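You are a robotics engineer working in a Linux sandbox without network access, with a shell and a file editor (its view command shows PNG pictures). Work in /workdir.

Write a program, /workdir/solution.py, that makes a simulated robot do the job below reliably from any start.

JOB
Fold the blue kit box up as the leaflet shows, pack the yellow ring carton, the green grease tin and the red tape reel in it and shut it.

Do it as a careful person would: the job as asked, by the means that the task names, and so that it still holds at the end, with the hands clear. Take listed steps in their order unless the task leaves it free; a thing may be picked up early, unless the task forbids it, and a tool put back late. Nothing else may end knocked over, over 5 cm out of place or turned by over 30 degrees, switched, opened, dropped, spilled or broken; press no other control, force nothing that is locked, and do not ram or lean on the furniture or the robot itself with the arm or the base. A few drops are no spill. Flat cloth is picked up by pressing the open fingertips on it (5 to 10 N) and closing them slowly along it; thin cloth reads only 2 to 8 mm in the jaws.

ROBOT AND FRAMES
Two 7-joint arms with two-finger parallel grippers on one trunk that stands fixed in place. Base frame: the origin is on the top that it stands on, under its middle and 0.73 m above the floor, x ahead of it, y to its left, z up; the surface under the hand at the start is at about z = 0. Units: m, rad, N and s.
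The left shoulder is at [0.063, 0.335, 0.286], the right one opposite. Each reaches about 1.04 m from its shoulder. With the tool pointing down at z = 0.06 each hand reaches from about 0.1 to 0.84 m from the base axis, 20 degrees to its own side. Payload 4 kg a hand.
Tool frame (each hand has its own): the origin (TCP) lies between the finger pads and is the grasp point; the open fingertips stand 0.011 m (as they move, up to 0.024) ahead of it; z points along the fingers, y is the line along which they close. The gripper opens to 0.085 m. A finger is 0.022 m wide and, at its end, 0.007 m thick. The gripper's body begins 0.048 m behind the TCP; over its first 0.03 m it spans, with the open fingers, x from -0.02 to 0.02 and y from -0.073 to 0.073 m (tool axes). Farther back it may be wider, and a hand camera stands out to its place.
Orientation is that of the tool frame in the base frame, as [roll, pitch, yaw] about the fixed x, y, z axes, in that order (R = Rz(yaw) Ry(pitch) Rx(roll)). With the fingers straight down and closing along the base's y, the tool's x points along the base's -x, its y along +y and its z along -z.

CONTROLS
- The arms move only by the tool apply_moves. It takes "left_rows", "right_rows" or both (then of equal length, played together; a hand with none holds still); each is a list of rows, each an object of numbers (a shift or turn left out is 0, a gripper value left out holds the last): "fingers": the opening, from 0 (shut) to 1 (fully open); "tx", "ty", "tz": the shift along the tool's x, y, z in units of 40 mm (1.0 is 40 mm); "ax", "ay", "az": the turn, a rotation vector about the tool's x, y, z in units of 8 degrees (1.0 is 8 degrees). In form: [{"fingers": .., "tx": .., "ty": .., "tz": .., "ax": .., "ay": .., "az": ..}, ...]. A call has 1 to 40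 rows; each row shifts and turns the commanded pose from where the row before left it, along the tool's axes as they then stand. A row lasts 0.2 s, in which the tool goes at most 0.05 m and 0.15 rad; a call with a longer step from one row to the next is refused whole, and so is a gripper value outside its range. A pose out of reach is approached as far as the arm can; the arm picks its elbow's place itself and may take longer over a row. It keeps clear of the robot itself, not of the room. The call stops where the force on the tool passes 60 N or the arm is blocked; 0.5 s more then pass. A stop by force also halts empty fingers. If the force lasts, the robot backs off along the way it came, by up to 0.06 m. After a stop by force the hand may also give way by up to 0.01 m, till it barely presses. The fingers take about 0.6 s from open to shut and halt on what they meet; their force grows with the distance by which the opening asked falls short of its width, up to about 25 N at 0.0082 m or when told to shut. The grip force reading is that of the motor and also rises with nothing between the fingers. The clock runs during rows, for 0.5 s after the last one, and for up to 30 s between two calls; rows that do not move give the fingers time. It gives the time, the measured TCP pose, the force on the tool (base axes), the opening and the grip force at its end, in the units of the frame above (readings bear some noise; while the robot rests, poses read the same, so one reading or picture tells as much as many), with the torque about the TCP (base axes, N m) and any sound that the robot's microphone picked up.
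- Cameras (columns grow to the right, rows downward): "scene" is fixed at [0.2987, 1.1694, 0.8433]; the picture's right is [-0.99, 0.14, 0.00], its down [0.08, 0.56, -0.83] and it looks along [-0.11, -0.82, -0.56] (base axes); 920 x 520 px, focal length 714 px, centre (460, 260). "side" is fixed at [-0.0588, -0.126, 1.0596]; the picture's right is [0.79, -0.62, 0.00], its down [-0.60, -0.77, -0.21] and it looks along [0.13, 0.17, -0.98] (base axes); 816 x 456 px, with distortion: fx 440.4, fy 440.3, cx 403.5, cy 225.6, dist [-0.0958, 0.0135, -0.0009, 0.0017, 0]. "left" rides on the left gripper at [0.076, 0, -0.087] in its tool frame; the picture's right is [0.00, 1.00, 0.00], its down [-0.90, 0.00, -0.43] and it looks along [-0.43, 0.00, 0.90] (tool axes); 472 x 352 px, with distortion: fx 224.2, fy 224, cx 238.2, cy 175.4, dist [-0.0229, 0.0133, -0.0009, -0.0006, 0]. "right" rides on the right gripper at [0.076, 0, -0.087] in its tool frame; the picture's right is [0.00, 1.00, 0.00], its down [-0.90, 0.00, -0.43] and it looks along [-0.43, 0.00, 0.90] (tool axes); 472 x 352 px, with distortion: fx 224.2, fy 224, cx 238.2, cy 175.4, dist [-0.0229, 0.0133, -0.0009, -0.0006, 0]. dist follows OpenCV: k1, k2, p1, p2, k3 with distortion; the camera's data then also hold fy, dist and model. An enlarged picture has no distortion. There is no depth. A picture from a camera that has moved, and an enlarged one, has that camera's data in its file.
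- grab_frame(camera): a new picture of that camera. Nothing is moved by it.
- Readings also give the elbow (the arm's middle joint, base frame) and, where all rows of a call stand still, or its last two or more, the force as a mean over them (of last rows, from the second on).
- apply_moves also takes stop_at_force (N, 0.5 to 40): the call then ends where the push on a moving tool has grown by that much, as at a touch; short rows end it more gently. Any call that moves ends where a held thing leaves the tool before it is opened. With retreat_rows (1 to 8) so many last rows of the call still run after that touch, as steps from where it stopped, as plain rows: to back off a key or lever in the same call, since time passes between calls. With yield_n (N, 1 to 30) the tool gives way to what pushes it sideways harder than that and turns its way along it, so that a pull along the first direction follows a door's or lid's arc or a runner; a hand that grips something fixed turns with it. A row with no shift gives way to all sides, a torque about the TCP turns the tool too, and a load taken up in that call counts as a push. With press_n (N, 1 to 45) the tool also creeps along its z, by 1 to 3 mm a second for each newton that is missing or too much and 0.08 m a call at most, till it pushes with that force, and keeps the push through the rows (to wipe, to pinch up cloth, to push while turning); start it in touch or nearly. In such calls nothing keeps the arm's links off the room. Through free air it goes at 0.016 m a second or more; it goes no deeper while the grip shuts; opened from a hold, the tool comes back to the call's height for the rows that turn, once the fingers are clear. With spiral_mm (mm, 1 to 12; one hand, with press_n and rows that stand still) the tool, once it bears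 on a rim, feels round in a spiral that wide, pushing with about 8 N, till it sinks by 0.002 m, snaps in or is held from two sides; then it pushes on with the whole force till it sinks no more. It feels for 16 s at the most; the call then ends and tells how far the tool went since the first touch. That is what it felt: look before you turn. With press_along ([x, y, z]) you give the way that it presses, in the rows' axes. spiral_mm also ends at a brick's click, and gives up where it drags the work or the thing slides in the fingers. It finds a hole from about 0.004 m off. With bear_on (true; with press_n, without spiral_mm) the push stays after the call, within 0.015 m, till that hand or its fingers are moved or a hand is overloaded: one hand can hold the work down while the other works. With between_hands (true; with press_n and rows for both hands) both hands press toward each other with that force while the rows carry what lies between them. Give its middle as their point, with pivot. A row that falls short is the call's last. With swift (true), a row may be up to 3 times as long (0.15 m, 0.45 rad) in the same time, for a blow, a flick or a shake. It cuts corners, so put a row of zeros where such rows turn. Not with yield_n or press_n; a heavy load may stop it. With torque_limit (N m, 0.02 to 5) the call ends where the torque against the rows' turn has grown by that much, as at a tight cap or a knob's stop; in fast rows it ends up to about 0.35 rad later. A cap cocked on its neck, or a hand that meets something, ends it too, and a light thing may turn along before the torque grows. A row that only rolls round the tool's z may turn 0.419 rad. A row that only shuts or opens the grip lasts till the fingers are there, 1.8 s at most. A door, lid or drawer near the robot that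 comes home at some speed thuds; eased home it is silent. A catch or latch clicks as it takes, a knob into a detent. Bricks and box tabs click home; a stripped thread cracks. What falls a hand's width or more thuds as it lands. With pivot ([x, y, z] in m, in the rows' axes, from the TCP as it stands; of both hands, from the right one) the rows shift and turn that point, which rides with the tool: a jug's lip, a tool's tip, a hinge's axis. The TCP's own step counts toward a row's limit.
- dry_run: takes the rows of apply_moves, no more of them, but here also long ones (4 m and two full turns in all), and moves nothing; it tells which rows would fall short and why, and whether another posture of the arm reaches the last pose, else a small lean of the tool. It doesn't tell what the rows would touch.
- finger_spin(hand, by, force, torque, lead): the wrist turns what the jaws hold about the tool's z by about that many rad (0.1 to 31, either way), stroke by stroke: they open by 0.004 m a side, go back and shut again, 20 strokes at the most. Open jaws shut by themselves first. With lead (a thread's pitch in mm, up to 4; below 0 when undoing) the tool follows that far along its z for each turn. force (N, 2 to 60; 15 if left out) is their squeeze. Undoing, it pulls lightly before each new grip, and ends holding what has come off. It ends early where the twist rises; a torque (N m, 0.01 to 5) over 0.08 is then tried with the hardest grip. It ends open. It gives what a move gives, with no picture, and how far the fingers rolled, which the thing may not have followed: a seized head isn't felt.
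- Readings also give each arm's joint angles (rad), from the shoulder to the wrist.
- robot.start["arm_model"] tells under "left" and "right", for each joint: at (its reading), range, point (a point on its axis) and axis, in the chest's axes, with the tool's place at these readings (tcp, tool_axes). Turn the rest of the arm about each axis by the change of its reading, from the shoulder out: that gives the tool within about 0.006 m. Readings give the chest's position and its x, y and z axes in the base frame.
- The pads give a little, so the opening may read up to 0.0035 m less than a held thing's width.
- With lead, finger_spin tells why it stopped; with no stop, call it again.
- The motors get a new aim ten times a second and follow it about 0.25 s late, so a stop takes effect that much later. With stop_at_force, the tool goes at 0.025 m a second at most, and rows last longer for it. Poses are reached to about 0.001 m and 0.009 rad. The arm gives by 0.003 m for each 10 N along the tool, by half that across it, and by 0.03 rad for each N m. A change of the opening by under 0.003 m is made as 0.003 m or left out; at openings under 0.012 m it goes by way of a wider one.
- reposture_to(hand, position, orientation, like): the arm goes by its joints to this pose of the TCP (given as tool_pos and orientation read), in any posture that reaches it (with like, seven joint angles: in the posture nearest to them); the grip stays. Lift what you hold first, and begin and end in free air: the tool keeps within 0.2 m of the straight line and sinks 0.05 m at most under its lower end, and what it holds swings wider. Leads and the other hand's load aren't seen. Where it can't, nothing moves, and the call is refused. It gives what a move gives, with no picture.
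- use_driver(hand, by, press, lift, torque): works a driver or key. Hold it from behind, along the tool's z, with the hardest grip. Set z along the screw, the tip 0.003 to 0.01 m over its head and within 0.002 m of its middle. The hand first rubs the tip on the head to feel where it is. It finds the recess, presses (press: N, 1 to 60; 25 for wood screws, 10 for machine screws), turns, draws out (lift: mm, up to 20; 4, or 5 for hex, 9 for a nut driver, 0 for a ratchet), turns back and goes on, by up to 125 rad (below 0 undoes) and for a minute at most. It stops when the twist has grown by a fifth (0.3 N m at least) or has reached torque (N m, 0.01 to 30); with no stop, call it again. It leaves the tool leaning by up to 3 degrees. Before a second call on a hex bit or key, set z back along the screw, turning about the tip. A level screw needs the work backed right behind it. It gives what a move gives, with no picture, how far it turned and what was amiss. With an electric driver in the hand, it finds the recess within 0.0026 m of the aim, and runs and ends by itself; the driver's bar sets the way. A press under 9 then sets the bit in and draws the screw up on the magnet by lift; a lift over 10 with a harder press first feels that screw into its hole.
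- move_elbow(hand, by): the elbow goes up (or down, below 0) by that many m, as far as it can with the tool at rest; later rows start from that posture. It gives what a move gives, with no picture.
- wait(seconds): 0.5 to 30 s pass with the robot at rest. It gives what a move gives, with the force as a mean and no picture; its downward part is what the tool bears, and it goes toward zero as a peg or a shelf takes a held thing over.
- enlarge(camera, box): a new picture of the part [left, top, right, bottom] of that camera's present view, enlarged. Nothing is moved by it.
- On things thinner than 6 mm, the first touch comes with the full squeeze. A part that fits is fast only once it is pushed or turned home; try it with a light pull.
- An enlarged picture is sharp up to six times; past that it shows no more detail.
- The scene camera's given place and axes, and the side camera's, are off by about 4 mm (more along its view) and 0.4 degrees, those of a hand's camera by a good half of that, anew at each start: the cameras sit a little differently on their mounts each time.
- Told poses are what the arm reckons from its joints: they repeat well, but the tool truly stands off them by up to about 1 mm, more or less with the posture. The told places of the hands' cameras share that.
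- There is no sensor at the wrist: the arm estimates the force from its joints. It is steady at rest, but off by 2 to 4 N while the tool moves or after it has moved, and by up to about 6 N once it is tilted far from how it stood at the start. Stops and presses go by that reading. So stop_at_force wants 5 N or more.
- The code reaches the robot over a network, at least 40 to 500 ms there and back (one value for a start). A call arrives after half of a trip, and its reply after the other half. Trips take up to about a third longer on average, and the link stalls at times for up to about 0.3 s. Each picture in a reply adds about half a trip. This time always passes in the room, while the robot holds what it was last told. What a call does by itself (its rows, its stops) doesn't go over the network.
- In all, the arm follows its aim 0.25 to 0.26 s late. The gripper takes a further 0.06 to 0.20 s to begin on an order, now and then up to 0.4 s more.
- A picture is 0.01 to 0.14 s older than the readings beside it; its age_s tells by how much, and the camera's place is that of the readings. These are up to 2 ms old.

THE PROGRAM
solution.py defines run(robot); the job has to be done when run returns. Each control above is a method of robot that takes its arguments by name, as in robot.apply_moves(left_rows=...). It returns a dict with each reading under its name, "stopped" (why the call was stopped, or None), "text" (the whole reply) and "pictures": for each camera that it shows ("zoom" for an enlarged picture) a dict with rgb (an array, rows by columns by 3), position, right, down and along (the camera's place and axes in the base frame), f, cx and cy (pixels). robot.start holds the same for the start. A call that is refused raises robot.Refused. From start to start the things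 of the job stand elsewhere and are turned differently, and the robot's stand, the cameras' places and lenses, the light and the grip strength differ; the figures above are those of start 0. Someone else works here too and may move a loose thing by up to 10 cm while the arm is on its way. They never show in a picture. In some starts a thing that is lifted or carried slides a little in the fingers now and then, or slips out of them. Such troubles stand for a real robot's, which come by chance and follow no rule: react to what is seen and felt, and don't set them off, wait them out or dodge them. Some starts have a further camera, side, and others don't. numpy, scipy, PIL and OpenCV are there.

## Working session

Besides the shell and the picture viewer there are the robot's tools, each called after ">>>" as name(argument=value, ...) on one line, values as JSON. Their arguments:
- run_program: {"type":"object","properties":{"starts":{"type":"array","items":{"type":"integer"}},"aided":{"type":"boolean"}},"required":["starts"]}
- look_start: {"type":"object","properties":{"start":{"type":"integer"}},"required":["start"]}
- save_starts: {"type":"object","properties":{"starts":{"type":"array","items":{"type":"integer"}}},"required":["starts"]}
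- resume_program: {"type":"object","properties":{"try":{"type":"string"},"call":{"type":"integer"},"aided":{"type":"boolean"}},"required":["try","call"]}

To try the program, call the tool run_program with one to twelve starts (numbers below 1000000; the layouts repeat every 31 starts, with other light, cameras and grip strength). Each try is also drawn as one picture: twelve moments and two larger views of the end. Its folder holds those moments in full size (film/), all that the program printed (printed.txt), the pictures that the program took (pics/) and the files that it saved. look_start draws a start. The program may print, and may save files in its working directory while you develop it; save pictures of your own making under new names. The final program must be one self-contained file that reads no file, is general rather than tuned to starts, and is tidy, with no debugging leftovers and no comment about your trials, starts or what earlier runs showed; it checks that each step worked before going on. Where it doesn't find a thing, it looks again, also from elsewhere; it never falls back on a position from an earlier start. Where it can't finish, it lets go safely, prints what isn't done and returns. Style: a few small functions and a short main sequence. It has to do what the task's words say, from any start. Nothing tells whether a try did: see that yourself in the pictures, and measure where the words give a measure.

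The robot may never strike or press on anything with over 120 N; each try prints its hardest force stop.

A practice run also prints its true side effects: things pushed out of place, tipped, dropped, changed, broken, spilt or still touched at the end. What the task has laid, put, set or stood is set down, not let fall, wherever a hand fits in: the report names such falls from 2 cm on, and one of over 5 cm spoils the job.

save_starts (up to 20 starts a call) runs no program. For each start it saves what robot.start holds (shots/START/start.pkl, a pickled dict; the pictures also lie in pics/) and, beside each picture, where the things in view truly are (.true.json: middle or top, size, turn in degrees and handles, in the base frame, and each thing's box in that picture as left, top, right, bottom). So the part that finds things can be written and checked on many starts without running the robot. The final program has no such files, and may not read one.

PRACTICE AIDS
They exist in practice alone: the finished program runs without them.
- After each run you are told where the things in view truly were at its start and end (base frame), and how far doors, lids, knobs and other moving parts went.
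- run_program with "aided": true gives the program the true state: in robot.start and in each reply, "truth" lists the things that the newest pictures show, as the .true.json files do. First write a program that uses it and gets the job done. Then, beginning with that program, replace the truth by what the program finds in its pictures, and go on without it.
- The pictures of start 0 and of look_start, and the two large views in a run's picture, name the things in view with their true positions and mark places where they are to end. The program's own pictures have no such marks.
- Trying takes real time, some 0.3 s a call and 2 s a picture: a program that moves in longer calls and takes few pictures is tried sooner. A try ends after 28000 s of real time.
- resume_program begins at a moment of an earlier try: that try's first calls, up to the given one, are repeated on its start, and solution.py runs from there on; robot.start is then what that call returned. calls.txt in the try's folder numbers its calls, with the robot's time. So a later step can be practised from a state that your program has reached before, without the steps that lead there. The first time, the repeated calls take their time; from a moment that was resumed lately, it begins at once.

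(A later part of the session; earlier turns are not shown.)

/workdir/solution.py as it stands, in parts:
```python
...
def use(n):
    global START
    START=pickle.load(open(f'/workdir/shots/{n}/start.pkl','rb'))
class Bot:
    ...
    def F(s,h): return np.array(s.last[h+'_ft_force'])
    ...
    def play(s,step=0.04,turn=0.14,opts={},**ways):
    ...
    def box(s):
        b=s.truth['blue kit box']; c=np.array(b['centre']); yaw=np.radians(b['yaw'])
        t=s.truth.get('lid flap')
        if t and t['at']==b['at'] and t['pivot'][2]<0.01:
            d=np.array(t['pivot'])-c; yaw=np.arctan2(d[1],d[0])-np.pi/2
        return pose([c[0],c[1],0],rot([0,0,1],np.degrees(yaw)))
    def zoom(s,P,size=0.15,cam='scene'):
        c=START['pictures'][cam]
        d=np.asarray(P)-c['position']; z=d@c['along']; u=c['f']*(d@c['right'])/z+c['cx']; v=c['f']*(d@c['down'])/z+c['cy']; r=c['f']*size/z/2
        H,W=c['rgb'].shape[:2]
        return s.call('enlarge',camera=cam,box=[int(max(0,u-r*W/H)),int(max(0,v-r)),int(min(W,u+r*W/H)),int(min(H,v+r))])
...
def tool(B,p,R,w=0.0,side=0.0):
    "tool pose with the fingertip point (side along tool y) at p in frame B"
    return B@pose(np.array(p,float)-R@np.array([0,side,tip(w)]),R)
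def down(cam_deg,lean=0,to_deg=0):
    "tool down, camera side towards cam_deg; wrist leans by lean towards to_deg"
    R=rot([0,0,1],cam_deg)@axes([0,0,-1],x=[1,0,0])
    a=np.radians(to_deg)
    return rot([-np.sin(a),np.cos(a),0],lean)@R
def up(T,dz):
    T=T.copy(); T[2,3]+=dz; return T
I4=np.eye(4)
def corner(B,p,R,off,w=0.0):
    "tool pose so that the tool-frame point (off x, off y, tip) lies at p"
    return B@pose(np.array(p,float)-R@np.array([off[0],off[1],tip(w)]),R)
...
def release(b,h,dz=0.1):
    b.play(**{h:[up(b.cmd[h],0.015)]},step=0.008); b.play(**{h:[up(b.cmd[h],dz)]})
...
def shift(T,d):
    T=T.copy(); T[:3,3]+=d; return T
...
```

```bash
cd /workdir; cat > exp/e33.py <<'EOF'
def run(robot):
    use(8)
    b=Bot(robot); h='right'
    def where():
        b.zoom([0.25,0.0,0],0.4); return b.box()
    release(b,'left',0.15)
    b.play(left=[tool(I4,[0.3,0.35,0.2],down(-90))])
    sg=1
    for name,w,R,depth,d in (('closed vert',0,down(90),0.001,(0,1)),('closed vert x',0,down(90),0.001,(1,0)),('open vert',0.085,down(90),0.001,(0,1)),('open vert x',0.085,down(90),0.001,(1,0)),
                         ('open light',0.085,down(90),0.003,(0,1)),('open hard',0.085,down(90),-0.004,(0,1)),
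                         ('pad edge',0.04,down(90,15,0),None,(0,1)),('pad edge x',0.04,down(90,15,0),None,(1,0)),('closed roll',0,down(90,20,90),0.004,(0,1))):
        B=where()
        if depth is None:
            s=np.sign((R@[0,1,0])[0]); P=lambda z:corner(B,[0,0.02,z+0.001],R,(0,s*w/2),w); depth=0.001
        else: P=lambda z:tool(B,[0,0.02,z],R,w)
        b.play(right=[(P(0.03),w),(P(0.03),w),P(0.012)]); b.play(right=[P(depth)],step=0.005); F0=b.F(h)
        v=B[:3,:3]@[d[0],d[1],0]*0.05*sg; sg=-sg
        b.play(right=[shift(b.cmd[h],v)],step=0.01); F=b.F(h); b.play(right=[up(b.cmd[h],0.015)],step=0.008)
        B2=where(); D=np.linalg.inv(B)@B2
        print(name,np.round(D[:2,3]*1000),round(np.degrees(np.arctan2(D[1,0],D[0,0])),1),F0,F)
EOF
./mk exp/e33.py; sed -n 10,19p runs/016_start8/calls.txt; cat runs/016_start8/solution.py | sed -n '/^def run/,$p' | head -20
```

```text
10 33.9 s apply_moves
11 35.5 s apply_moves
12 36.9 s apply_moves
13 38.0 s apply_moves
14 39.0 s apply_moves
15 39.3 s enlarge
16 41.3 s apply_moves
17 42.9 s apply_moves
18 47.9 s apply_moves
19 49.8 s apply_moves
def run(robot):
    use(8)
    b=Bot(robot); B=b.box()
    b.play(left=[up(b.cmd['left'],0.05)],right=[(up(b.cmd['right'],0.14),0.0)])
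    home(b,'left',pose([0.33,0.30,0.30],down(-30)))
    home(b,'right',tool(B,[0,0.04,0.3],down(90)))
    G=pose([0.262,0.015,0],rot([0,0,1],180))
    for i in range(2):
        hold(b,'right',B,(0,0.04),down(90),0.002)
        b.play(right=[G@np.linalg.inv(B)@b.cmd['right']],step=0.01); b.show('dragged','right')
        release(b,'right',0.03)
        look(b,'drag',B); B=b.box()
    hold(b,'right',B,(0,0.06),down(90,15,90))
    fold(b,'left',B,(-0.0815,-0.04),180,0.039,False,160,True)
    B=b.box()
    b.play(left=[tool(B,[-0.08,-0.12,0.1],down(0)),tool(B,[0.1,-0.12,0.1],down(0))])
    fold(b,'left',B,(0.0815,-0.04),0,0.039,True,160,True)
```

```bash
cd /workdir; sed -i "/release(b,'left',0.15)/d; /b.play(left=\[tool(I4,\[0.3,0.35,0.2\]/d" exp/e33.py; ./mk exp/e33.py
```

```text
(no output)
```

>>> resume_program(try="016_start8", call=14, aided=true)

```text
start 8: the program ran to its end; ended at 100 s after 54 calls; force stops 0; side effects: none; picture: runs/052_start8/film.png
truly, at the start (base frame, m): blue kit box middle [0.214, 0.049, 0.002], turned -172.0 degrees; yellow ring carton middle [0.186, 0.325, 0.009], turned 36.0 degrees; blue kit box inside top [0.214, 0.047, 0.003], turned -172.0 degrees; green grease tin middle [0.176, -0.363, 0.009], turned 133.0 degrees; red tape reel middle [0.038, -0.222, 0.009], turned 64.0 degrees; leaflet middle [0.511, -0.101, 0.133], turned -90.0 degrees; blue kit box left lid wing middle [0.332, -0.137, 0.002], turned to 0.0 degrees (shut 90.0, open 0.0); blue kit box lid flap middle [0.253, -0.237, 0.002], turned to 0.0 degrees (shut 90.0, open 0.0); blue kit box lid middle [0.241, -0.147, 0.002], turned to 0.0 degrees (shut 90.0, open 0.0); blue kit box left front ear middle [0.3, 0.164, 0.002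], turned to 0.0 degrees (shut 90.0, open 0.0); blue kit box left side middle [0.314, 0.063, 0.002], turned to 0.0 degrees (shut 90.0, open 0.0); blue kit box left back ear middle [0.327, -0.037, 0.002], turned to 0.0 degrees (shut 90.0, open 0.0); blue kit box front wall middle [0.2, 0.149, 0.002], turned to -0.0 degrees (shut 90.0, open 0.0); blue kit box wall top middle [0.197, 0.172, 0.002], turned to 0.0 degrees (shut 90.0, open 0.0); blue kit box inner wall middle [0.194, 0.194, 0.002], turned to 0.0 degrees (shut 90.0, open 0.0); blue kit box right lid wing middle [0.15, -0.162, 0.002], turned to 0.0 degrees (shut 90.0, open 0.0)
truly, at the end (base frame, m): blue kit box middle [0.304, -0.059, 0.002], turned -177.0 degrees; yellow ring carton middle [0.186, 0.325, 0.009], turned 36.0 degrees; blue kit box inside top [0.304, -0.06, 0.003], turned -177.0 degrees; green grease tin middle [0.176, -0.363, 0.009], turned 133.0 degrees; red tape reel middle [0.038, -0.222, 0.009], turned 64.0 degrees; blue kit box back wall middle [0.31, -0.16, 0.002], turned to 0.0 degrees (shut 90.0, open 0.0); blue kit box left back ear middle [0.411, -0.153, 0.002], turned to 0.4 degrees (shut 90.0, open 0.0); blue kit box right back ear middle [0.209, -0.165, 0.002], turned to 0.5 degrees (shut 90.0, open 0.0); blue kit box left side middle [0.405, -0.053, 0.002], turned to 0.3 degrees (shut 90.0, open 0.0); blue kit box right side middle [0.203, -0.065, 0.002], turned to 0.4 degrees (shut 90.0, open 0.0); blue kit box lid middle [0.316, -0.256, 0.002], turned to -0.0 degrees (shut 90.0, open 0.0); blue kit box front wall middle [0.298, 0.042, 0.002], turned to 0.2 degrees (shut 90.0, open 0.0); blue kit box left lid wing middle [0.407, -0.253, 0.002], turned to 0.0 degrees (shut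 90.0, open 0.0); blue kit box right lid wing middle [0.224, -0.264, 0.002], turned to 0.0 degrees (shut 90.0, open 0.0); blue kit box wall top middle [0.296, 0.065, 0.002], turned to -0.0 degrees (shut 90.0, open 0.0); blue kit box left front ear middle [0.398, 0.05, 0.002], turned to 0.0 degrees (shut 90.0, open 0.0)
truly, parts that move: blue kit box left lid wing turns from 90 (shut) to 0 (open) degrees: 0 at the start, 0 to 0 on the way, 0 at the end; blue kit box lid flap turns from 90 (shut) to 0 (open) degrees: 0 at the start, 0 to 0 on the way, 0 at the end; blue kit box lid turns from 90 (shut) to 0 (open) degrees: 0 at the start, -0.1 to 0 on the way, -0 at the end; blue kit box left front ear turns from 90 (shut) to 0 (open) degrees: 0 at the start, 0 to 0 on the way, 0 at the end; blue kit box left side turns from 90 (shut) to 0 (open) degrees: 0 at the start, 0 to 0.3 on the way, 0.3 at the end; blue kit box left back ear turns from 90 (shut) to 0 (open) degrees: 0 at the start, 0 to 0.4 on the way, 0.4 at the end; blue kit box front wall turns from 90 (shut) to 0 (open) degrees: -0 at the start, -0 to 0.3 on the way, 0.2 at the end; blue kit box wall top turns from 90 (shut) to 0 (open) degrees: 0 at the start, 0 to 0 on the way, -0 at the end
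cmd restored (39.0, (0.3302, 0.3007, 0.2998), (0.2622, -0.0253, 0.0681)) (39.0, (0.3301, 0.3005, 0.2997), (0.2619, -0.0249, 0.068))
closed vert [-1. 27.] 0.0 [-1.  -0.5  2.9] [-1.4  3.1  5.8]
closed vert x [-26.  -0.] -1.0 [-0.1  0.5  3.7] [-4.8  0.5  7. ]
open vert [-1. 36.] -0.0 [0.8 0.2 6.4] [0.2 4.  4.4]
open vert x [-9. -0.] -1.0 [-0.2 -1.   5.9] [-4.6  0.4  6.7]
open light [1. 3.] -0.0 [0.7 1.5 0.5] [-0.9  2.  -1.4]
  stopped: stopped in row 2 (right hand): the held thing left the tool; the commanded pose is now the
open hard [ -3. -37.] -0.0 [-1.5 -1.6 18.2] [-0.2 -3.7 10.9]
pad edge [ 1. 29.] -0.0 [-0.3  2.1  4. ] [-2.   3.6  4.6]
pad edge x [-6. -1.] -1.0 [0.9 0.9 5.3] [-4.3  0.   3.9]
closed roll [ 1. 23.] 0.0 [-1.3  0.2  6.3] [-0.5  3.2  5.4]
```

```bash
cd /workdir; python3 - <<'EOF'
import pickle,numpy as np
np.set_printoptions(precision=2,suppress=True,linewidth=200)
for n in range(31):
    s=pickle.load(open(f'shots/{n}/start.pkl','rb'))
    print(n,*[f"{np.array(s[h+'_joint angles'])} {np.array(s[h+'_elbow'])}" for h in('left','right')])
np.set_printoptions(precision=4)
s=pickle.load(open(f'shots/13/start.pkl','rb'))
for h in('left','right'):
    m=s['arm_model'][h]; print({k:np.array(v).tolist() for k,v in m.items()})
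print(s['text'][-900:])
EOF
```

```text
0 [ 0.5   0.39  1.17  1.48 -0.36  1.5  -2.48] [0.21 0.26 0.67] [ 0.76  0.31 -0.01  1.38  0.    1.44  2.37] [ 0.16 -0.24  0.69]
1 [ 0.85  0.41 -0.02  1.22  0.01  1.51  2.28] [0.18 0.21 0.67] [-0.03  0.1   0.59  1.68 -0.06  1.37 -2.51] [ 0.11 -0.34  0.7 ]
2 [ 0.76  0.51 -0.2   1.44  0.1   1.2   2.18] [0.21 0.2  0.66] [-0.35  0.52  0.44  1.39 -0.22  1.28 -2.33] [ 0.25 -0.41  0.65]
3 [ 0.67  0.79  0.01  0.74 -0.01  1.61  2.48] [0.3  0.15 0.58] [ 0.07  0.32  0.73  1.48 -0.21  1.42 -2.47] [ 0.2  -0.33  0.68]
4 [-0.45  0.43 -0.85  1.65  0.34  1.22  2.67] [0.21 0.41 0.67] [ 0.13  0.42 -0.57  1.53  0.24  1.25  2.41] [ 0.23 -0.31  0.67]
5 [ 0.88  0.45  0.02  1.38 -0.01  1.31  2.28] [0.18 0.19 0.66] [-0.13  0.28  0.58  1.6  -0.16  1.32 -2.41] [ 0.18 -0.35  0.69]
6 [-0.12  0.39  0.59  1.46 -0.22  1.35 -2.42] [0.22 0.36 0.67] [ 0.72  0.33 -0.07  1.53  0.02  1.28  2.36] [ 0.17 -0.24  0.68]
7 [ 0.55  0.47 -0.42  1.52  0.2   1.19  2.14] [0.22 0.24 0.66] [-0.39  0.39  0.45  1.38 -0.17  1.41 -2.31] [ 0.21 -0.4   0.67]
8 [-0.2   0.35 -0.88  1.5   0.27  1.42  2.45] [0.19 0.36 0.68] [-0.78  0.78 -1.52  1.75  0.79  1.41  2.26] [ 0.26 -0.54  0.59]
9 [ 0.85  0.47 -0.05  1.37  0.02  1.31  2.24] [0.19 0.19 0.66] [-0.21  0.2   0.5   1.54 -0.1   1.43 -2.42] [ 0.14 -0.35  0.7 ]
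10 [-0.35  0.41  0.46  1.4  -0.18  1.37 -2.33] [0.22 0.39 0.67] [ 0.83  0.41 -0.    1.42  0.    1.31  2.31] [ 0.18 -0.21  0.67]
11 [-0.15  0.11  0.43  1.69 -0.05  1.35 -2.55] [0.11 0.34 0.7 ] [ 0.82  0.4   0.    1.46 -0.    1.29  2.33] [ 0.18 -0.21  0.67]
12 [ 0.83  0.66  0.04  1.06 -0.02  1.42  2.35] [0.24 0.14 0.62] [-0.37  0.44  0.37  1.48 -0.16  1.24 -2.39] [ 0.23 -0.4   0.67]
13 [ 0.59  0.78 -0.16  0.75  0.11  1.62  2.44] [0.31 0.17 0.59] [-0.01  0.52  0.69  1.42 -0.33  1.32 -2.42] [ 0.27 -0.34  0.65]
14 [ 0.73  0.87  0.07  0.51 -0.06  1.76  2.44] [0.3  0.12 0.56] [ 0.21  0.16  0.76  1.68 -0.11  1.35 -2.58] [ 0.13 -0.32  0.7 ]
15 [ 2.08 -0.69  1.33  1.65  0.68  1.66  2.39] [0.2  0.56 0.61] [ 0.3   0.41 -0.4   1.37  0.16  1.39  2.44] [ 0.22 -0.29  0.67]
16 [ 0.83  0.65  0.04  0.95 -0.02  1.54  2.34] [0.24 0.15 0.62] [ 0.48  0.25  0.98  1.76 -0.22  1.25 -2.58] [ 0.16 -0.29  0.69]
17 [-0.15  0.41  0.63  1.4  -0.24  1.41 -2.37] [0.23 0.36 0.67] [ 0.88  0.44  0.01  1.31 -0.01  1.39  2.27] [ 0.18 -0.19  0.67]
18 [ 0.95  0.44  0.1   1.22 -0.04  1.48  2.29] [0.17 0.19 0.67] [-0.11  0.07  0.47  2.02 -0.03  1.06 -2.55] [ 0.09 -0.34  0.71]
19 [ 0.95  0.42  0.14  1.24 -0.06  1.48  2.32] [0.17 0.19 0.67] [-0.31  0.52  0.49  1.34 -0.25  1.33 -2.34] [ 0.26 -0.4   0.65]
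20 [ 0.56  0.45 -0.42  1.46  0.19  1.27  2.15] [0.22 0.24 0.67] [-0.58  0.38  0.18  1.41 -0.07  1.36 -2.37] [ 0.19 -0.42  0.68]
21 [ 0.94  0.46  0.11  1.38 -0.05  1.31  2.31] [0.17 0.18 0.66] [ 0.08  0.21  0.67  1.7  -0.13  1.29 -2.53] [ 0.15 -0.33  0.7 ]
22 [ 0.91  0.46  0.06  1.41 -0.03  1.28  2.29] [0.18 0.19 0.66] [-0.33  0.41  0.5   1.35 -0.19  1.43 -2.32] [ 0.22 -0.39  0.67]
23 [ 0.95  0.47  0.06  1.13 -0.03  1.54  2.25] [0.18 0.18 0.66] [ 0.43  0.38  1.07  1.64 -0.34  1.33 -2.44] [ 0.21 -0.27  0.68]
24 [ 0.63  0.7   0.07  0.78 -0.05  1.66  2.57] [0.28 0.17 0.61] [ 0.08  0.46  0.83  1.32 -0.33  1.5  -2.42] [ 0.25 -0.32  0.66]
25 [-0.65  0.48 -1.09  1.42  0.42  1.49  2.72] [0.2  0.45 0.66] [ 0.61  0.28 -0.16  1.48  0.04  1.38  2.37] [ 0.16 -0.27  0.69]
26 [ 0.72  0.86  0.07  0.53 -0.05  1.76  2.46] [0.3  0.12 0.56] [-0.02  0.57  0.68  1.43 -0.36  1.27 -2.41] [ 0.29 -0.34  0.64]
27 [ 0.01  0.42 -0.69  1.59  0.28  1.23  2.39] [0.23 0.34 0.67] [ 2.02 -0.69  1.32  1.71  0.67  1.62  2.41] [ 0.18 -0.56  0.61]
28 [ 0.37  0.52  0.81  1.49 -0.38  1.3  -2.67] [0.26 0.26 0.65] [ 0.71  0.29 -0.05  1.43  0.02  1.42  2.38] [ 0.16 -0.25  0.69]
29 [-0.21  0.39  0.46  1.58 -0.18  1.21 -2.44] [0.22 0.37 0.67] [ 0.9   0.45  0.02  1.2  -0.01  1.49  2.26] [ 0.18 -0.19  0.66]
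30 [-0.29  0.13  0.4   1.62 -0.05  1.41 -2.44] [0.11 0.35 0.7 ] [ 0.87  0.42  0.01  1.3  -0.    1.41  2.29] [ 0.18 -0.2   0.67]
{'at': [0.59167, 0.77475, -0.16284, 0.74962, 0.11414, 1.6256, 2.43997], 'range': [[-3.05433, 3.05433], [-2.19911, 2.19911], [-3.05433, 3.05433], [0.03491, 2.53073], [-3.05433, 3.05433], [-2.04204, 2.04204], [-3.05433, 3.05433]], 'point': [[0.06, 0.33, -0.1283], [0.063, 0.3345, 0.0], [0.1887, 0.2577, 0.1504], [0.3068, 0.1708, 0.3014], [0.4615, 0.0315, 0.3131], [0.5421, -0.037, 0.3187], [0.5418, -0.0369, 0.1512]], 'axis': [[0.0, 0.0, -1.0], [0.5577, 0.83, 0.0], [0.5807, -0.3902, 0.7145], [0.6465, 0.7544, -0.1134], [0.7622, -0.6452, 0.0527], [0.6461, 0.7632, 0.0003], [-0.0014, 0.0015, -1.0]], 'slides': [False, False, False, False, False, False, False], 'tcp': [0.5416, -0.0367, 0.0092], 'tool_axes': [[-1.0, 0.0008, 0.0014], [0.0008, 1.0, 0.0015], [-0.0014, 0.0015, -1.0]]}
{'at': [-0.01047, 0.514, 0.69237, 1.42262, -0.33074, 1.32244, -2.42182], 'range': [[-3.05433, 3.05433], [-2.19911, 2.19911], [-3.05433, 3.05433], [0.03491, 2.53073], [-3.05433, 3.05433], [-2.04204, 2.04204], [-3.05433, 3.05433]], 'point': [[0.06, -0.33, -0.1283], [0.0599, -0.3354, 0.0], [0.1633, -0.3428, 0.1832], [0.2704, -0.339, 0.3644], [0.4259, -0.4674, 0.3112], [0.5032, -0.5349, 0.2852], [0.5034, -0.5347, 0.1177]], 'axis': [[0.0, 0.0, 1.0], [0.0105, 0.9999, 0.0], [-0.4917, 0.0051, -0.8708], [0.5639, 0.7639, -0.3139], [-0.7289, 0.6391, 0.2457], [0.6594, 0.7518, 0.0009], [-0.0007, -0.0007, 1.0]], 'slides': [False, False, False, False, False, False, False], 'tcp': [0.5035, -0.5346, -0.0243], 'tool_axes': [[-1.0, 0.0002, -0.0007], [0.0002, 1.0, 0.0007], [0.0007, 0.0007, -1.0]]}
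time: 0.0
left_tool_pos: [0.5416, -0.0367, 0.295]
left_orientation: [3.14, -0.002, 3.14]
left_ft_force: [0.0, 0.0, 0.0]
left_wrist_torque: [0.0, 0.0, 0.0]
left_opening: 0.0851
left_grasp_force: 0.0
left_joint angles: [0.592, 0.775, -0.162, 0.749, 0.113, 1.625, 2.44]
left_elbow: [0.307, 0.171, 0.5868]
right_tool_pos: [0.5033, -0.5346, 0.2617]
right_orientation: [-3.142, 0.0, 3.141]
right_ft_force: [0.0, 0.0, 0.0]
right_wrist_torque: [0.0, 0.0, 0.0]
right_opening: 0.0851
right_grasp_force: 0.1
right_joint angles: [-0.01, 0.515, 0.693, 1.422, -0.332, 1.323, -2.423]
right_elbow: [0.2699, -0.339, 0.6498]
chest position: [-0.0001, 0.0001, 0.2857]
chest axes: [[1.0, -0.0002, 0.0], [0.0002, 1.0, 0.0], [0.0, 0.0, 1.0]]
```

```bash
cd /workdir; ls; ls exp; cat lib.py
```

```text
exp
geo.py
layouts.py
lib.py
mk
mont.py
pics
rect.py
runs
shots
solution.py
start0
topview.py
v
e1.py
e10.py
e11.py
e12.py
e13.py
e14.py
e15.py
e16.py
e17.py
e18.py
e19.py
e2.py
e20.py
e21.py
e22.py
e23.py
e24.py
e25.py
e26.py
e27.py
e28.py
e29.py
e3.py
e30.py
e31.py
e32.py
e33.py
e4.py
e5.py
e6.py
e7.py
e8.py
e9.py
import numpy as np, time
from scipy.spatial.transform import Rotation as Rot, Slerp
np.set_printoptions(precision=4,suppress=True,linewidth=200)
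def unit(v):
    v=np.asarray(v,float); return v/np.linalg.norm(v)
def rot(axis,deg): return Rot.from_rotvec(unit(axis)*np.radians(deg)).as_matrix()
def pose(p,R):
    T=np.eye(4); T[:3,:3]=R; T[:3,3]=p; return T
def axes(z,y=None,x=None):
    z=unit(z)
    if y is not None:
        x=unit(np.cross(y,z)); y=np.cross(z,x)
    else:
        y=unit(np.cross(z,x)); x=np.cross(y,z)
    return np.column_stack([x,y,z])
def tip(w): return 0.011+np.sqrt(0.0575**2-(0.037-(0.085-w)/2)**2)-0.044
def interp(A,B,s):
    rv=Rot.from_matrix(A[:3,:3].T@B[:3,:3]).as_rotvec()
    return pose(A[:3,3]+s*(B[:3,3]-A[:3,3]),A[:3,:3]@Rot.from_rotvec(rv*s).as_matrix())
def dist(A,B):
    return np.linalg.norm(A[:3,3]-B[:3,3]),Rot.from_matrix(A[:3,:3].T@B[:3,:3]).magnitude()
import pickle
START=None
def use(n):
    global START
    START=pickle.load(open(f'/workdir/shots/{n}/start.pkl','rb'))
class Bot:
    def __init__(s,robot):
        s.r=robot; s.last=robot.start if 'left_tool_pos' in robot.start else robot.wait(seconds=0.5); s.cmd={h:s.meas(h) for h in ('left','right')}; s.truth={}; s.note(robot.start); s.n=0
        s.w={h:s.last[h+'_opening'] for h in s.cmd}
        import glob
        if robot.start.get('time',1)>0:
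            for f in sorted(glob.glob('/workdir/runs/*/cmd.pkl'))[::-1][:60]:
                d=pickle.load(open(f,'rb'))
                t,l,r=s.key()
                hit=[k for k in d if -1.2<k[0]-t<0.25 and np.abs(np.r_[k[1],k[2]]-np.r_[l,r]).max()<0.0007]
                if hit: s.cmd,s.w=map(dict,d[hit[-1]]); print('cmd restored',hit[-1],s.key()); break
            else: raise Exception(f'cmd NOT restored {s.key()}')
    log={}
    def key(s): return (s.last['time'],tuple(s.last['left_tool_pos']),tuple(s.last['right_tool_pos']))
    def save(s):
        s.log[s.key()]=(dict(s.cmd),dict(s.w)); pickle.dump(s.log,open('cmd.pkl','wb'))
    def meas(s,h): return pose(s.last[h+'_tool_pos'],Rot.from_euler('xyz',s.last[h+'_orientation']).as_matrix())
    def F(s,h): return np.array(s.last[h+'_ft_force'])
    def note(s,r):
        if 'time' in r and 'left_tool_pos' in r: s.last=r
        if r.get('truth'): s.tn=getattr(s,'n',0)
        for t in r.get('truth') or []: s.truth[t['name'].replace('blue kit box ','')]=dict(t,at=s.last['time'])
        return r
    def call(s,name,**k):
        s.n+=1
        return s.note(getattr(s.r,name)(**k))
    def rows(s,h,way,step,turn):
        "way: list of (T,w or None)"
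        out=[]; A=s.cmd[h]; w0=s.w[h]
        for B,w in way:
            d,a=dist(A,B); n=max(1,int(np.ceil(max(d/step,a/turn)-1e-9)))
            for i in range(1,n+1): out.append((interp(A,B,i/n),None if w is None else w0+(w-w0)*i/n))
            A=B; w0=w0 if w is None else w
        return out
    def play(s,step=0.04,turn=0.14,opts={},**ways):
        ways={h:[x if isinstance(x,tuple) else (x,None) for x in (w if isinstance(w,list) else [w])] for h,w in ways.items()}
        P={h:s.rows(h,w,step,turn) for h,w in ways.items()}
        n=max(map(len,P.values()))
        for h in P: P[h]+= [(P[h][-1][0],None)]*(n-len(P[h]))
        for i in range(0,n,40):
            k=dict(opts)
            for h in P:
                rows=[]
                for B,w in P[h][i:i+40]:
                    D=np.linalg.inv(s.cmd[h])@B; rv=Rot.from_matrix(D[:3,:3]).as_rotvec()/np.radians(8); t=D[:3,3]/0.04
                    row=dict(tx=t[0],ty=t[1],tz=t[2],ax=rv[0],ay=rv[1],az=rv[2])
                    if w is not None: row['fingers']=float(np.clip(w/0.085,0,1)); s.w[h]=w
                    rows.append({a:float(b) for a,b in row.items()}); s.cmd[h]=B
                k[h+'_rows']=rows
            r=s.call('apply_moves',**k)
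            if r['stopped']: s.sync()
            elif opts:
                for h in P: s.cmd[h]=s.meas(h)
            if r['stopped']:
                print('  stopped:',r['stopped'][:90])
                if 'force' in r['stopped'] and not opts: s.save(); raise Exception('force stop')
                break
        s.save()
        return r
    def sync(s,*hs):
        for h in hs or s.cmd: s.cmd[h]=s.meas(h)
    def show(s,tag='',*hs):
        for h in hs or s.cmd:
            M=s.meas(h); print(f'    {h[0]} e',np.round((M[:3,3]-s.cmd[h][:3,3])*1000,1),'F',s.F(h),'w',s.last[h+'_opening'],'g',s.last[h+'_grasp_force'])
    def angles(s,tag=''):
        old=getattr(s,'old',{}); s.old=dict(old); new={n:t['now'] for n,t in s.truth.items() if 'now' in t and abs(t['now']-old.get(n,0))>1.0}; s.old.update(new)
        bx=s.truth['blue kit box']; bx=(bx['centre'],bx['yaw'],bx['tilt']); ch=bx!=getattr(s,'bx',0); s.bx=bx
        print(f'[{s.n}] {tag}',' '.join(f"{''.join(w[0] for w in n.split())}={v:.0f}" for n,v in new.items()),bx if ch else '')
    def box(s):
        b=s.truth['blue kit box']; c=np.array(b['centre']); yaw=np.radians(b['yaw'])
        t=s.truth.get('lid flap')
        if t and t['at']==b['at'] and t['pivot'][2]<0.01:
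            d=np.array(t['pivot'])-c; yaw=np.arctan2(d[1],d[0])-np.pi/2
        return pose([c[0],c[1],0],rot([0,0,1],np.degrees(yaw)))
    def zoom(s,P,size=0.15,cam='scene'):
        c=START['pictures'][cam]
        d=np.asarray(P)-c['position']; z=d@c['along']; u=c['f']*(d@c['right'])/z+c['cx']; v=c['f']*(d@c['down'])/z+c['cy']; r=c['f']*size/z/2
        H,W=c['rgb'].shape[:2]
        return s.call('enlarge',camera=cam,box=[int(max(0,u-r*W/H)),int(max(0,v-r)),int(min(W,u+r*W/H)),int(min(H,v+r))])
def skew(a): return np.array([[0,-a[2],a[1]],[a[2],0,-a[0]],[-a[1],a[0],0]])
class Arm:
    def __init__(s,start,h):
        start=START
        m=start['arm_model'][h]; s.at=np.array(m['at']); s.lo,s.hi=np.array(m['range']).T
        s.pt=np.array(m['point'])+start['chest position']; s.ax=np.array([unit(a) for a in m['axis']])
        s.T0=pose(np.array(m['tcp'])+start['chest position'],Rot.from_euler('xyz',start[h+'_orientation']).as_matrix())
        s.K=[skew(a) for a in s.ax]; s.K2=[k@k for k in s.K]
    def fk(s,q):
        R=np.eye(3); t=np.zeros(3); P=[];A=[]
        for i in range(7):
            P.append(R@s.pt[i]+t); A.append(R@s.ax[i]); d=q[i]-s.at[i]
            Ri=np.eye(3)+np.sin(d)*s.K[i]+(1-np.cos(d))*s.K2[i]
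            t=t+R@(s.pt[i]-Ri@s.pt[i]); R=R@Ri
        return pose(t,R)@s.T0,np.array(P),np.array(A)
    def ik(s,T,q,it=60,q3=0.0):
        q=np.array(q,float)
        for _ in range(it):
            M,P,A=s.fk(q); e=np.r_[T[:3,3]-M[:3,3],0.3*Rot.from_matrix(T[:3,:3]@M[:3,:3].T).as_rotvec(),0.05*(q3-q[2])]
            if np.abs(e).max()<1e-4: break
            J=np.vstack([np.cross(A,M[:3,3]-P).T,0.3*A.T,0.05*np.eye(7)[2]])
            dq=np.linalg.solve(J.T@J+1e-4*np.eye(7),J.T@e); q+=dq*min(1,0.4/np.abs(dq).max())
        q[6]=(q[6]+np.pi)%(2*np.pi)-np.pi
        return q,np.abs(e[:6]).max()
def home(b,h,T):
    a=Arm(b.r.start,h); sh=a.pt[1]; az=np.arctan2(T[1,3]-sh[1],T[0,3]-sh[0])*(1 if h=='right' else -1)
    q,e=a.ik(T,[az,0.3,0,1.8,0,1.1,0])
    r=b.call('reposture_to',hand=h,position=T[:3,3].tolist(),orientation=Rot.from_matrix(T[:3,:3]).as_euler('xyz').tolist(),like=q.tolist())
    b.cmd[h]=T; b.save(); print(h,'like',q,'got',r[h+'_joint angles'],r['stopped']); return r
def tool(B,p,R,w=0.0,side=0.0):
    "tool pose with the fingertip point (side along tool y) at p in frame B"
    return B@pose(np.array(p,float)-R@np.array([0,side,tip(w)]),R)
def down(cam_deg,lean=0,to_deg=0):
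    "tool down, camera side towards cam_deg; wrist leans by lean towards to_deg"
    R=rot([0,0,1],cam_deg)@axes([0,0,-1],x=[1,0,0])
    a=np.radians(to_deg)
    return rot([-np.sin(a),np.cos(a),0],lean)@R
def up(T,dz):
    T=T.copy(); T[2,3]+=dz; return T
I4=np.eye(4)
def corner(B,p,R,off,w=0.0):
    "tool pose so that the tool-frame point (off x, off y, tip) lies at p"
    return B@pose(np.array(p,float)-R@np.array([off[0],off[1],tip(w)]),R)
def look(b,tag,B,p=(0,0,0.02),size=0.25,*hs):
    b.zoom((B@[*p,1])[:3],size); b.angles(tag)
    if hs: b.show(tag,*hs)
def hold(b,h,B,p,R,depth=0.008,high=0.09):
    b.play(**{h:[(tool(B,[p[0],p[1],high],R),0.0),tool(B,[p[0],p[1],0.014],R)]})
    lift=0.011*abs(R[2,0])+0.007*abs(R[2,1])
    b.play(**{h:[tool(B,[p[0],p[1],lift-depth],R)]},step=0.005); b.show('hold',h)
def release(b,h,dz=0.1):
    b.play(**{h:[up(b.cmd[h],0.015)]},step=0.008); b.play(**{h:[up(b.cmd[h],dz)]})
def padpose(Hf,cam,w,lean=4):
    "C(x,z): the outer pad's inner bottom edge at (x,z) of the hinge frame; cam=+1: camera to +y of that frame"
    R=down(90*cam,lean,0); sg=np.sign((R@[0,1,0])[0])
    return lambda x,z:corner(Hf,[x,0,z],R,(0,sg*w/2),w)
def shift(T,d):
    T=T.copy(); T[:3,3]+=d; return T
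def fold(b,h,B,hinge,out_deg,L,cam,top,dbg=False,pre=0.017,w=0.06,r=None,lean=5):
    o='left' if h=='right' else 'right'; H0=b.cmd[o]
    Hf=B@pose([hinge[0],hinge[1],0],rot([0,0,1],out_deg)); C=padpose(Hf,cam,w,lean); out=Hf[:3,0]
    r=r or L-0.011
    b.play(**{h:[(C(L+0.006,0.08),w),C(L+0.006,0.012)]})
    b.play(**{h:[C(L+0.006,0.002),C(L+0.006,-0.002)]},step=0.005)
    if dbg: b.show('down',h)
    b.play(**{h:[C(L+0.001,-0.002)]+[C(L-pre*k,-0.002) for k in (.25,.5,.75,1)],o:[H0]+[shift(H0,out*0.005*k) for k in (.25,.5,.75,1)]},step=0.006)
    if dbg: look(b,'in',Hf,(0,0,0.02),0.14,h,o)
    ts=np.arange(5,71,5); 
    way=[C(L*np.cos(np.radians(t))-np.interp(t,[35,70],[pre,0.005]),L*np.sin(np.radians(t))*0.75-0.001) for t in ts]
    b.play(**{h:way[:7]},step=0.006)
    if dbg: look(b,'arc',Hf,(0,0,0.02),0.14,h,o)
    b.play(**{h:way[7:],o:[H0]},step=0.006)
    if dbg: look(b,'arc',Hf,(0,0,0.02),0.14,h)
    def at(th):
        t=np.radians(th); n=0.0015-0.004
        return C(r*np.cos(t)+n*np.sin(t),0.0015+r*np.sin(t)-n*np.cos(t))
    b.play(**{h:[at(a) for a in np.linspace(90,top,9)]},step=0.006)
    look(b,'top',Hf,(0,0,0.02),0.14,h)
    b.play(**{h:[at(a) for a in np.linspace(top,90,5)]+[C(0.015,r),C(0.015,0.08)]},step=0.012)
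    look(b,'free',Hf,(0,0,0.02),0.14)
def ear(b,h,B,sx,sy,R,top=168,r=0.034,z=0.010,side=88,dbg=False,first=-45):
    "closed fingers sweep the ear at corner (sx,sy) inward"
    lean=z/np.tan(np.radians(side))
    H=np.array([sx*(0.0815+lean),sy*0.0783])
    def at(th,gap=0.0):
        t=np.radians(th); d=np.array([-sx*np.sin(t),sy*np.cos(t)]); n=np.array([sx*np.cos(t),sy*np.sin(t)])
        cs=[R[:2,0]*a*0.011+R[:2,1]*c*0.010 for a in(-1,1) for c in(-1,1)]
        s=max(c@n for c in cs)
        p=H+d*r+n*(0.0015+s+gap); return [p[0],p[1],z]
    p=at(first,0.014)
    b.play(**{h:[(tool(B,[p[0],p[1],0.075],R),0.0),tool(B,p,R)]})
    b.play(**{h:[tool(B,at(t),R) for t in range(first,91,15)]},step=0.012)
    if dbg: look(b,'90',B,(H[0],H[1],0.02),0.14,h)
    b.play(**{h:[tool(B,at(t),R) for t in np.linspace(100,top,7)]},step=0.012)
    look(b,'top',B,(H[0],H[1],0.02),0.14,h)
    p=at(top,0.012)
    b.play(**{h:[tool(B,p,R),tool(B,[p[0],p[1],0.075],R)]},step=0.012)
    look(b,'free',B,(H[0],H[1],0.02),0.14)

def tilt(cam_deg,lx,ly):
    "tool down, wrist leaning by lx degrees toward +x and ly toward +y"
    return down(cam_deg,np.hypot(lx,ly),np.degrees(np.arctan2(ly,lx)))
def front(b,h,B,cam,roll,dbg=True):
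    Hf=B@pose([0,-0.1206,0],rot([0,0,1],-90)); L=0.043; w=0.06; pre=0.014
    R=rot([1,0,0],roll)@down(90*cam,5,0); sg=np.sign((R@[0,1,0])[0]); low=-np.sign(R[2,0])*0.011
    C=lambda x,z:corner(Hf,[x,0,z],R,(low,sg*w/2),w)
    see=lambda t:look(b,t,Hf,(0,0,0.03),0.16,h)
    b.play(**{h:[(C(L+0.008,0.07),w),C(L+0.008,0.012)]})
    b.play(**{h:[C(L+0.008,0.002),C(L+0.008,-0.002),C(L-pre,-0.002)]},step=0.006)
    way=[C(L*np.cos(np.radians(t))-pre,L*np.sin(np.radians(t))*0.8-0.001) for t in np.arange(5,46,5)]
    b.play(**{h:way},step=0.006); see('45')
    b.play(**{h:[C(0.05,0.02),C(0.05,0.001)]},step=0.012); see('free')
    Hf=B@pose([0,-0.0816,0],rot([0,0,1],-90))
    b.play(**{h:[C(x/1000,z/1000) for x,z in((74,1),(70,8),(63,18),(52,31))]},step=0.008); see('a')
    b.play(**{h:[C(x/1000,z/1000) for x,z in((40,42),(23,52))]},step=0.008); see('b')
    b.play(**{h:[C(x/1000,z/1000) for x,z in((0,57),(-21,53))]},step=0.008); see('c')
    b.play(**{h:[C(x/1000,z/1000) for x,z in((0,57),(23,55),(55,55),(55,90))]},step=0.02); see('free')
def rollover(b,h,B,cam,roll,tl=12):
    Hf=B@pose([0,-0.0816,0],rot([0,0,1],-90)); L=0.082
    R=rot([1,0,0],roll)@down(90*cam,tl,0); sg=np.sign((R@[0,1,0])[0])
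    see=lambda t:look(b,t,Hf,(0,0,0.03),0.16,h)
    D=lambda x,z,w:(corner(Hf,[x/1000,0,z/1000],R,(0,-sg*w/2000),w/1000),w/1000)   # inner face of the inner pad
    b.play(**{h:[D(75,90,0),D(75,90,0),D(75,50,0)]})
    b.play(**{h:[D(30,53,0),D(7,60,0),D(-12,61,0),D(-21,57,0)]},step=0.01); see('closed')
    for x,z,w in ((-21,57,28),(-24,48,29),(-24,38,28),(-20,29,25),(-15,22,19),(-7.5,18,0)):
        r=b.play(**{h:[D(x,z,w)]*3 if w else [(D(x,z,8)[0],0.0)]*3},step=0.004); see((x,z,w))
        if 'lick' in r['text']: print(r['text'][-200:])
    b.play(**{h:[D(-18,18,28)]*3}); see('open')
    b.play(**{h:[D(-10,80,28)]}); see('out')

def over(b,h,B,sx,y,cam,top=170):
    Hf=B@pose([sx*0.0815,y,0],rot([0,0,1],90-90*sx)); C=padpose(Hf,cam,0.06,5); r=0.031
    def at(th):
        t=np.radians(th); n=0.0015-0.004
        return C(r*np.cos(t)+n*np.sin(t),0.0015+r*np.sin(t)-n*np.cos(t))
    b.play(**{h:[C(0.025,0.07),C(0.025,0.03)]})
    b.play(**{h:[at(a) for a in range(90,top+1,10)]},step=0.006); look(b,'over',Hf,(0,0,0.02),0.14,h)
    b.play(**{h:[at(a) for a in range(top-10,89,-10)]+[C(0.015,r),C(0.015,0.08)]},step=0.012); look(b,'free',Hf,(0,0,0.02),0.14)
def nudge(b,h,B,sx,y,R):
    P=lambda x,z:tool(B,[sx*x,y,z],R)
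    b.play(**{h:[(P(0.11,0.07),0.0),P(0.11,0.028)]})
    b.play(**{h:[P(0.0885,0.028),P(0.0885,0.028)]},step=0.008); look(b,'nudge',B,(sx*0.08,y,0.02),0.14,h)
    b.play(**{h:[P(0.105,0.028),P(0.105,0.07)]},step=0.015); look(b,'free',B,(sx*0.08,y,0.02),0.14)
def flap(b,h,B,hinge,out_deg,L,cam,roll=0,pre=14,top=170,dbg=True):
    "L, pre in mm"
    Hf=B@pose([hinge[0],hinge[1],0],rot([0,0,1],out_deg))
    see=lambda t:look(b,t,Hf,(0.0,0,0.02),0.14,h)
    def O(x,z,w=45,tl=5):
        R=rot([1,0,0],roll)@down(90*cam,tl,0); sg=np.sign((R@[0,1,0])[0]); low=-np.sign(np.round(R[2,0],3))*0.011
        return (corner(Hf,[x/1000,0,z/1000],R,(low,sg*w/2000),w/1000),w/1000)
    go=lambda P,step=0.006:b.play(**{h:[O(*p) for p in P]},step=step)
    go([(L+8,70),(L+8,12)],0.04); go([(L+8,2),(L+8,-1.5),(L-pre,-1.5)],0.005)
    if dbg: see('in')
    go([(L*np.cos(t)-pre*(1-0.3*t),L*np.sin(t)*0.85-1) for t in np.radians(range(5,46,5))])
    if dbg: see('45')
    go([(L+6,20),(L+6,0)],0.012); see('free')
    r=L-9
    go([(L*np.cos(t)-2,max(0,L*np.sin(t)-9)) for t in np.radians(range(15,91,15))],0.008)
    if dbg: see('90')
    at=lambda t:(r*np.cos(t)-2*np.sin(t),1.5+r*np.sin(t)+2*np.cos(t),np.interp(t,[1.7,2.3],[45,22]))
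    go([at(t) for t in np.radians(range(100,top+1,10))]); see('top')
    go([at(t)[:2]+(22,) for t in np.radians(range(top-15,89,-15))]+[(14,r,22),(14,70,22)],0.015); see('free')
```

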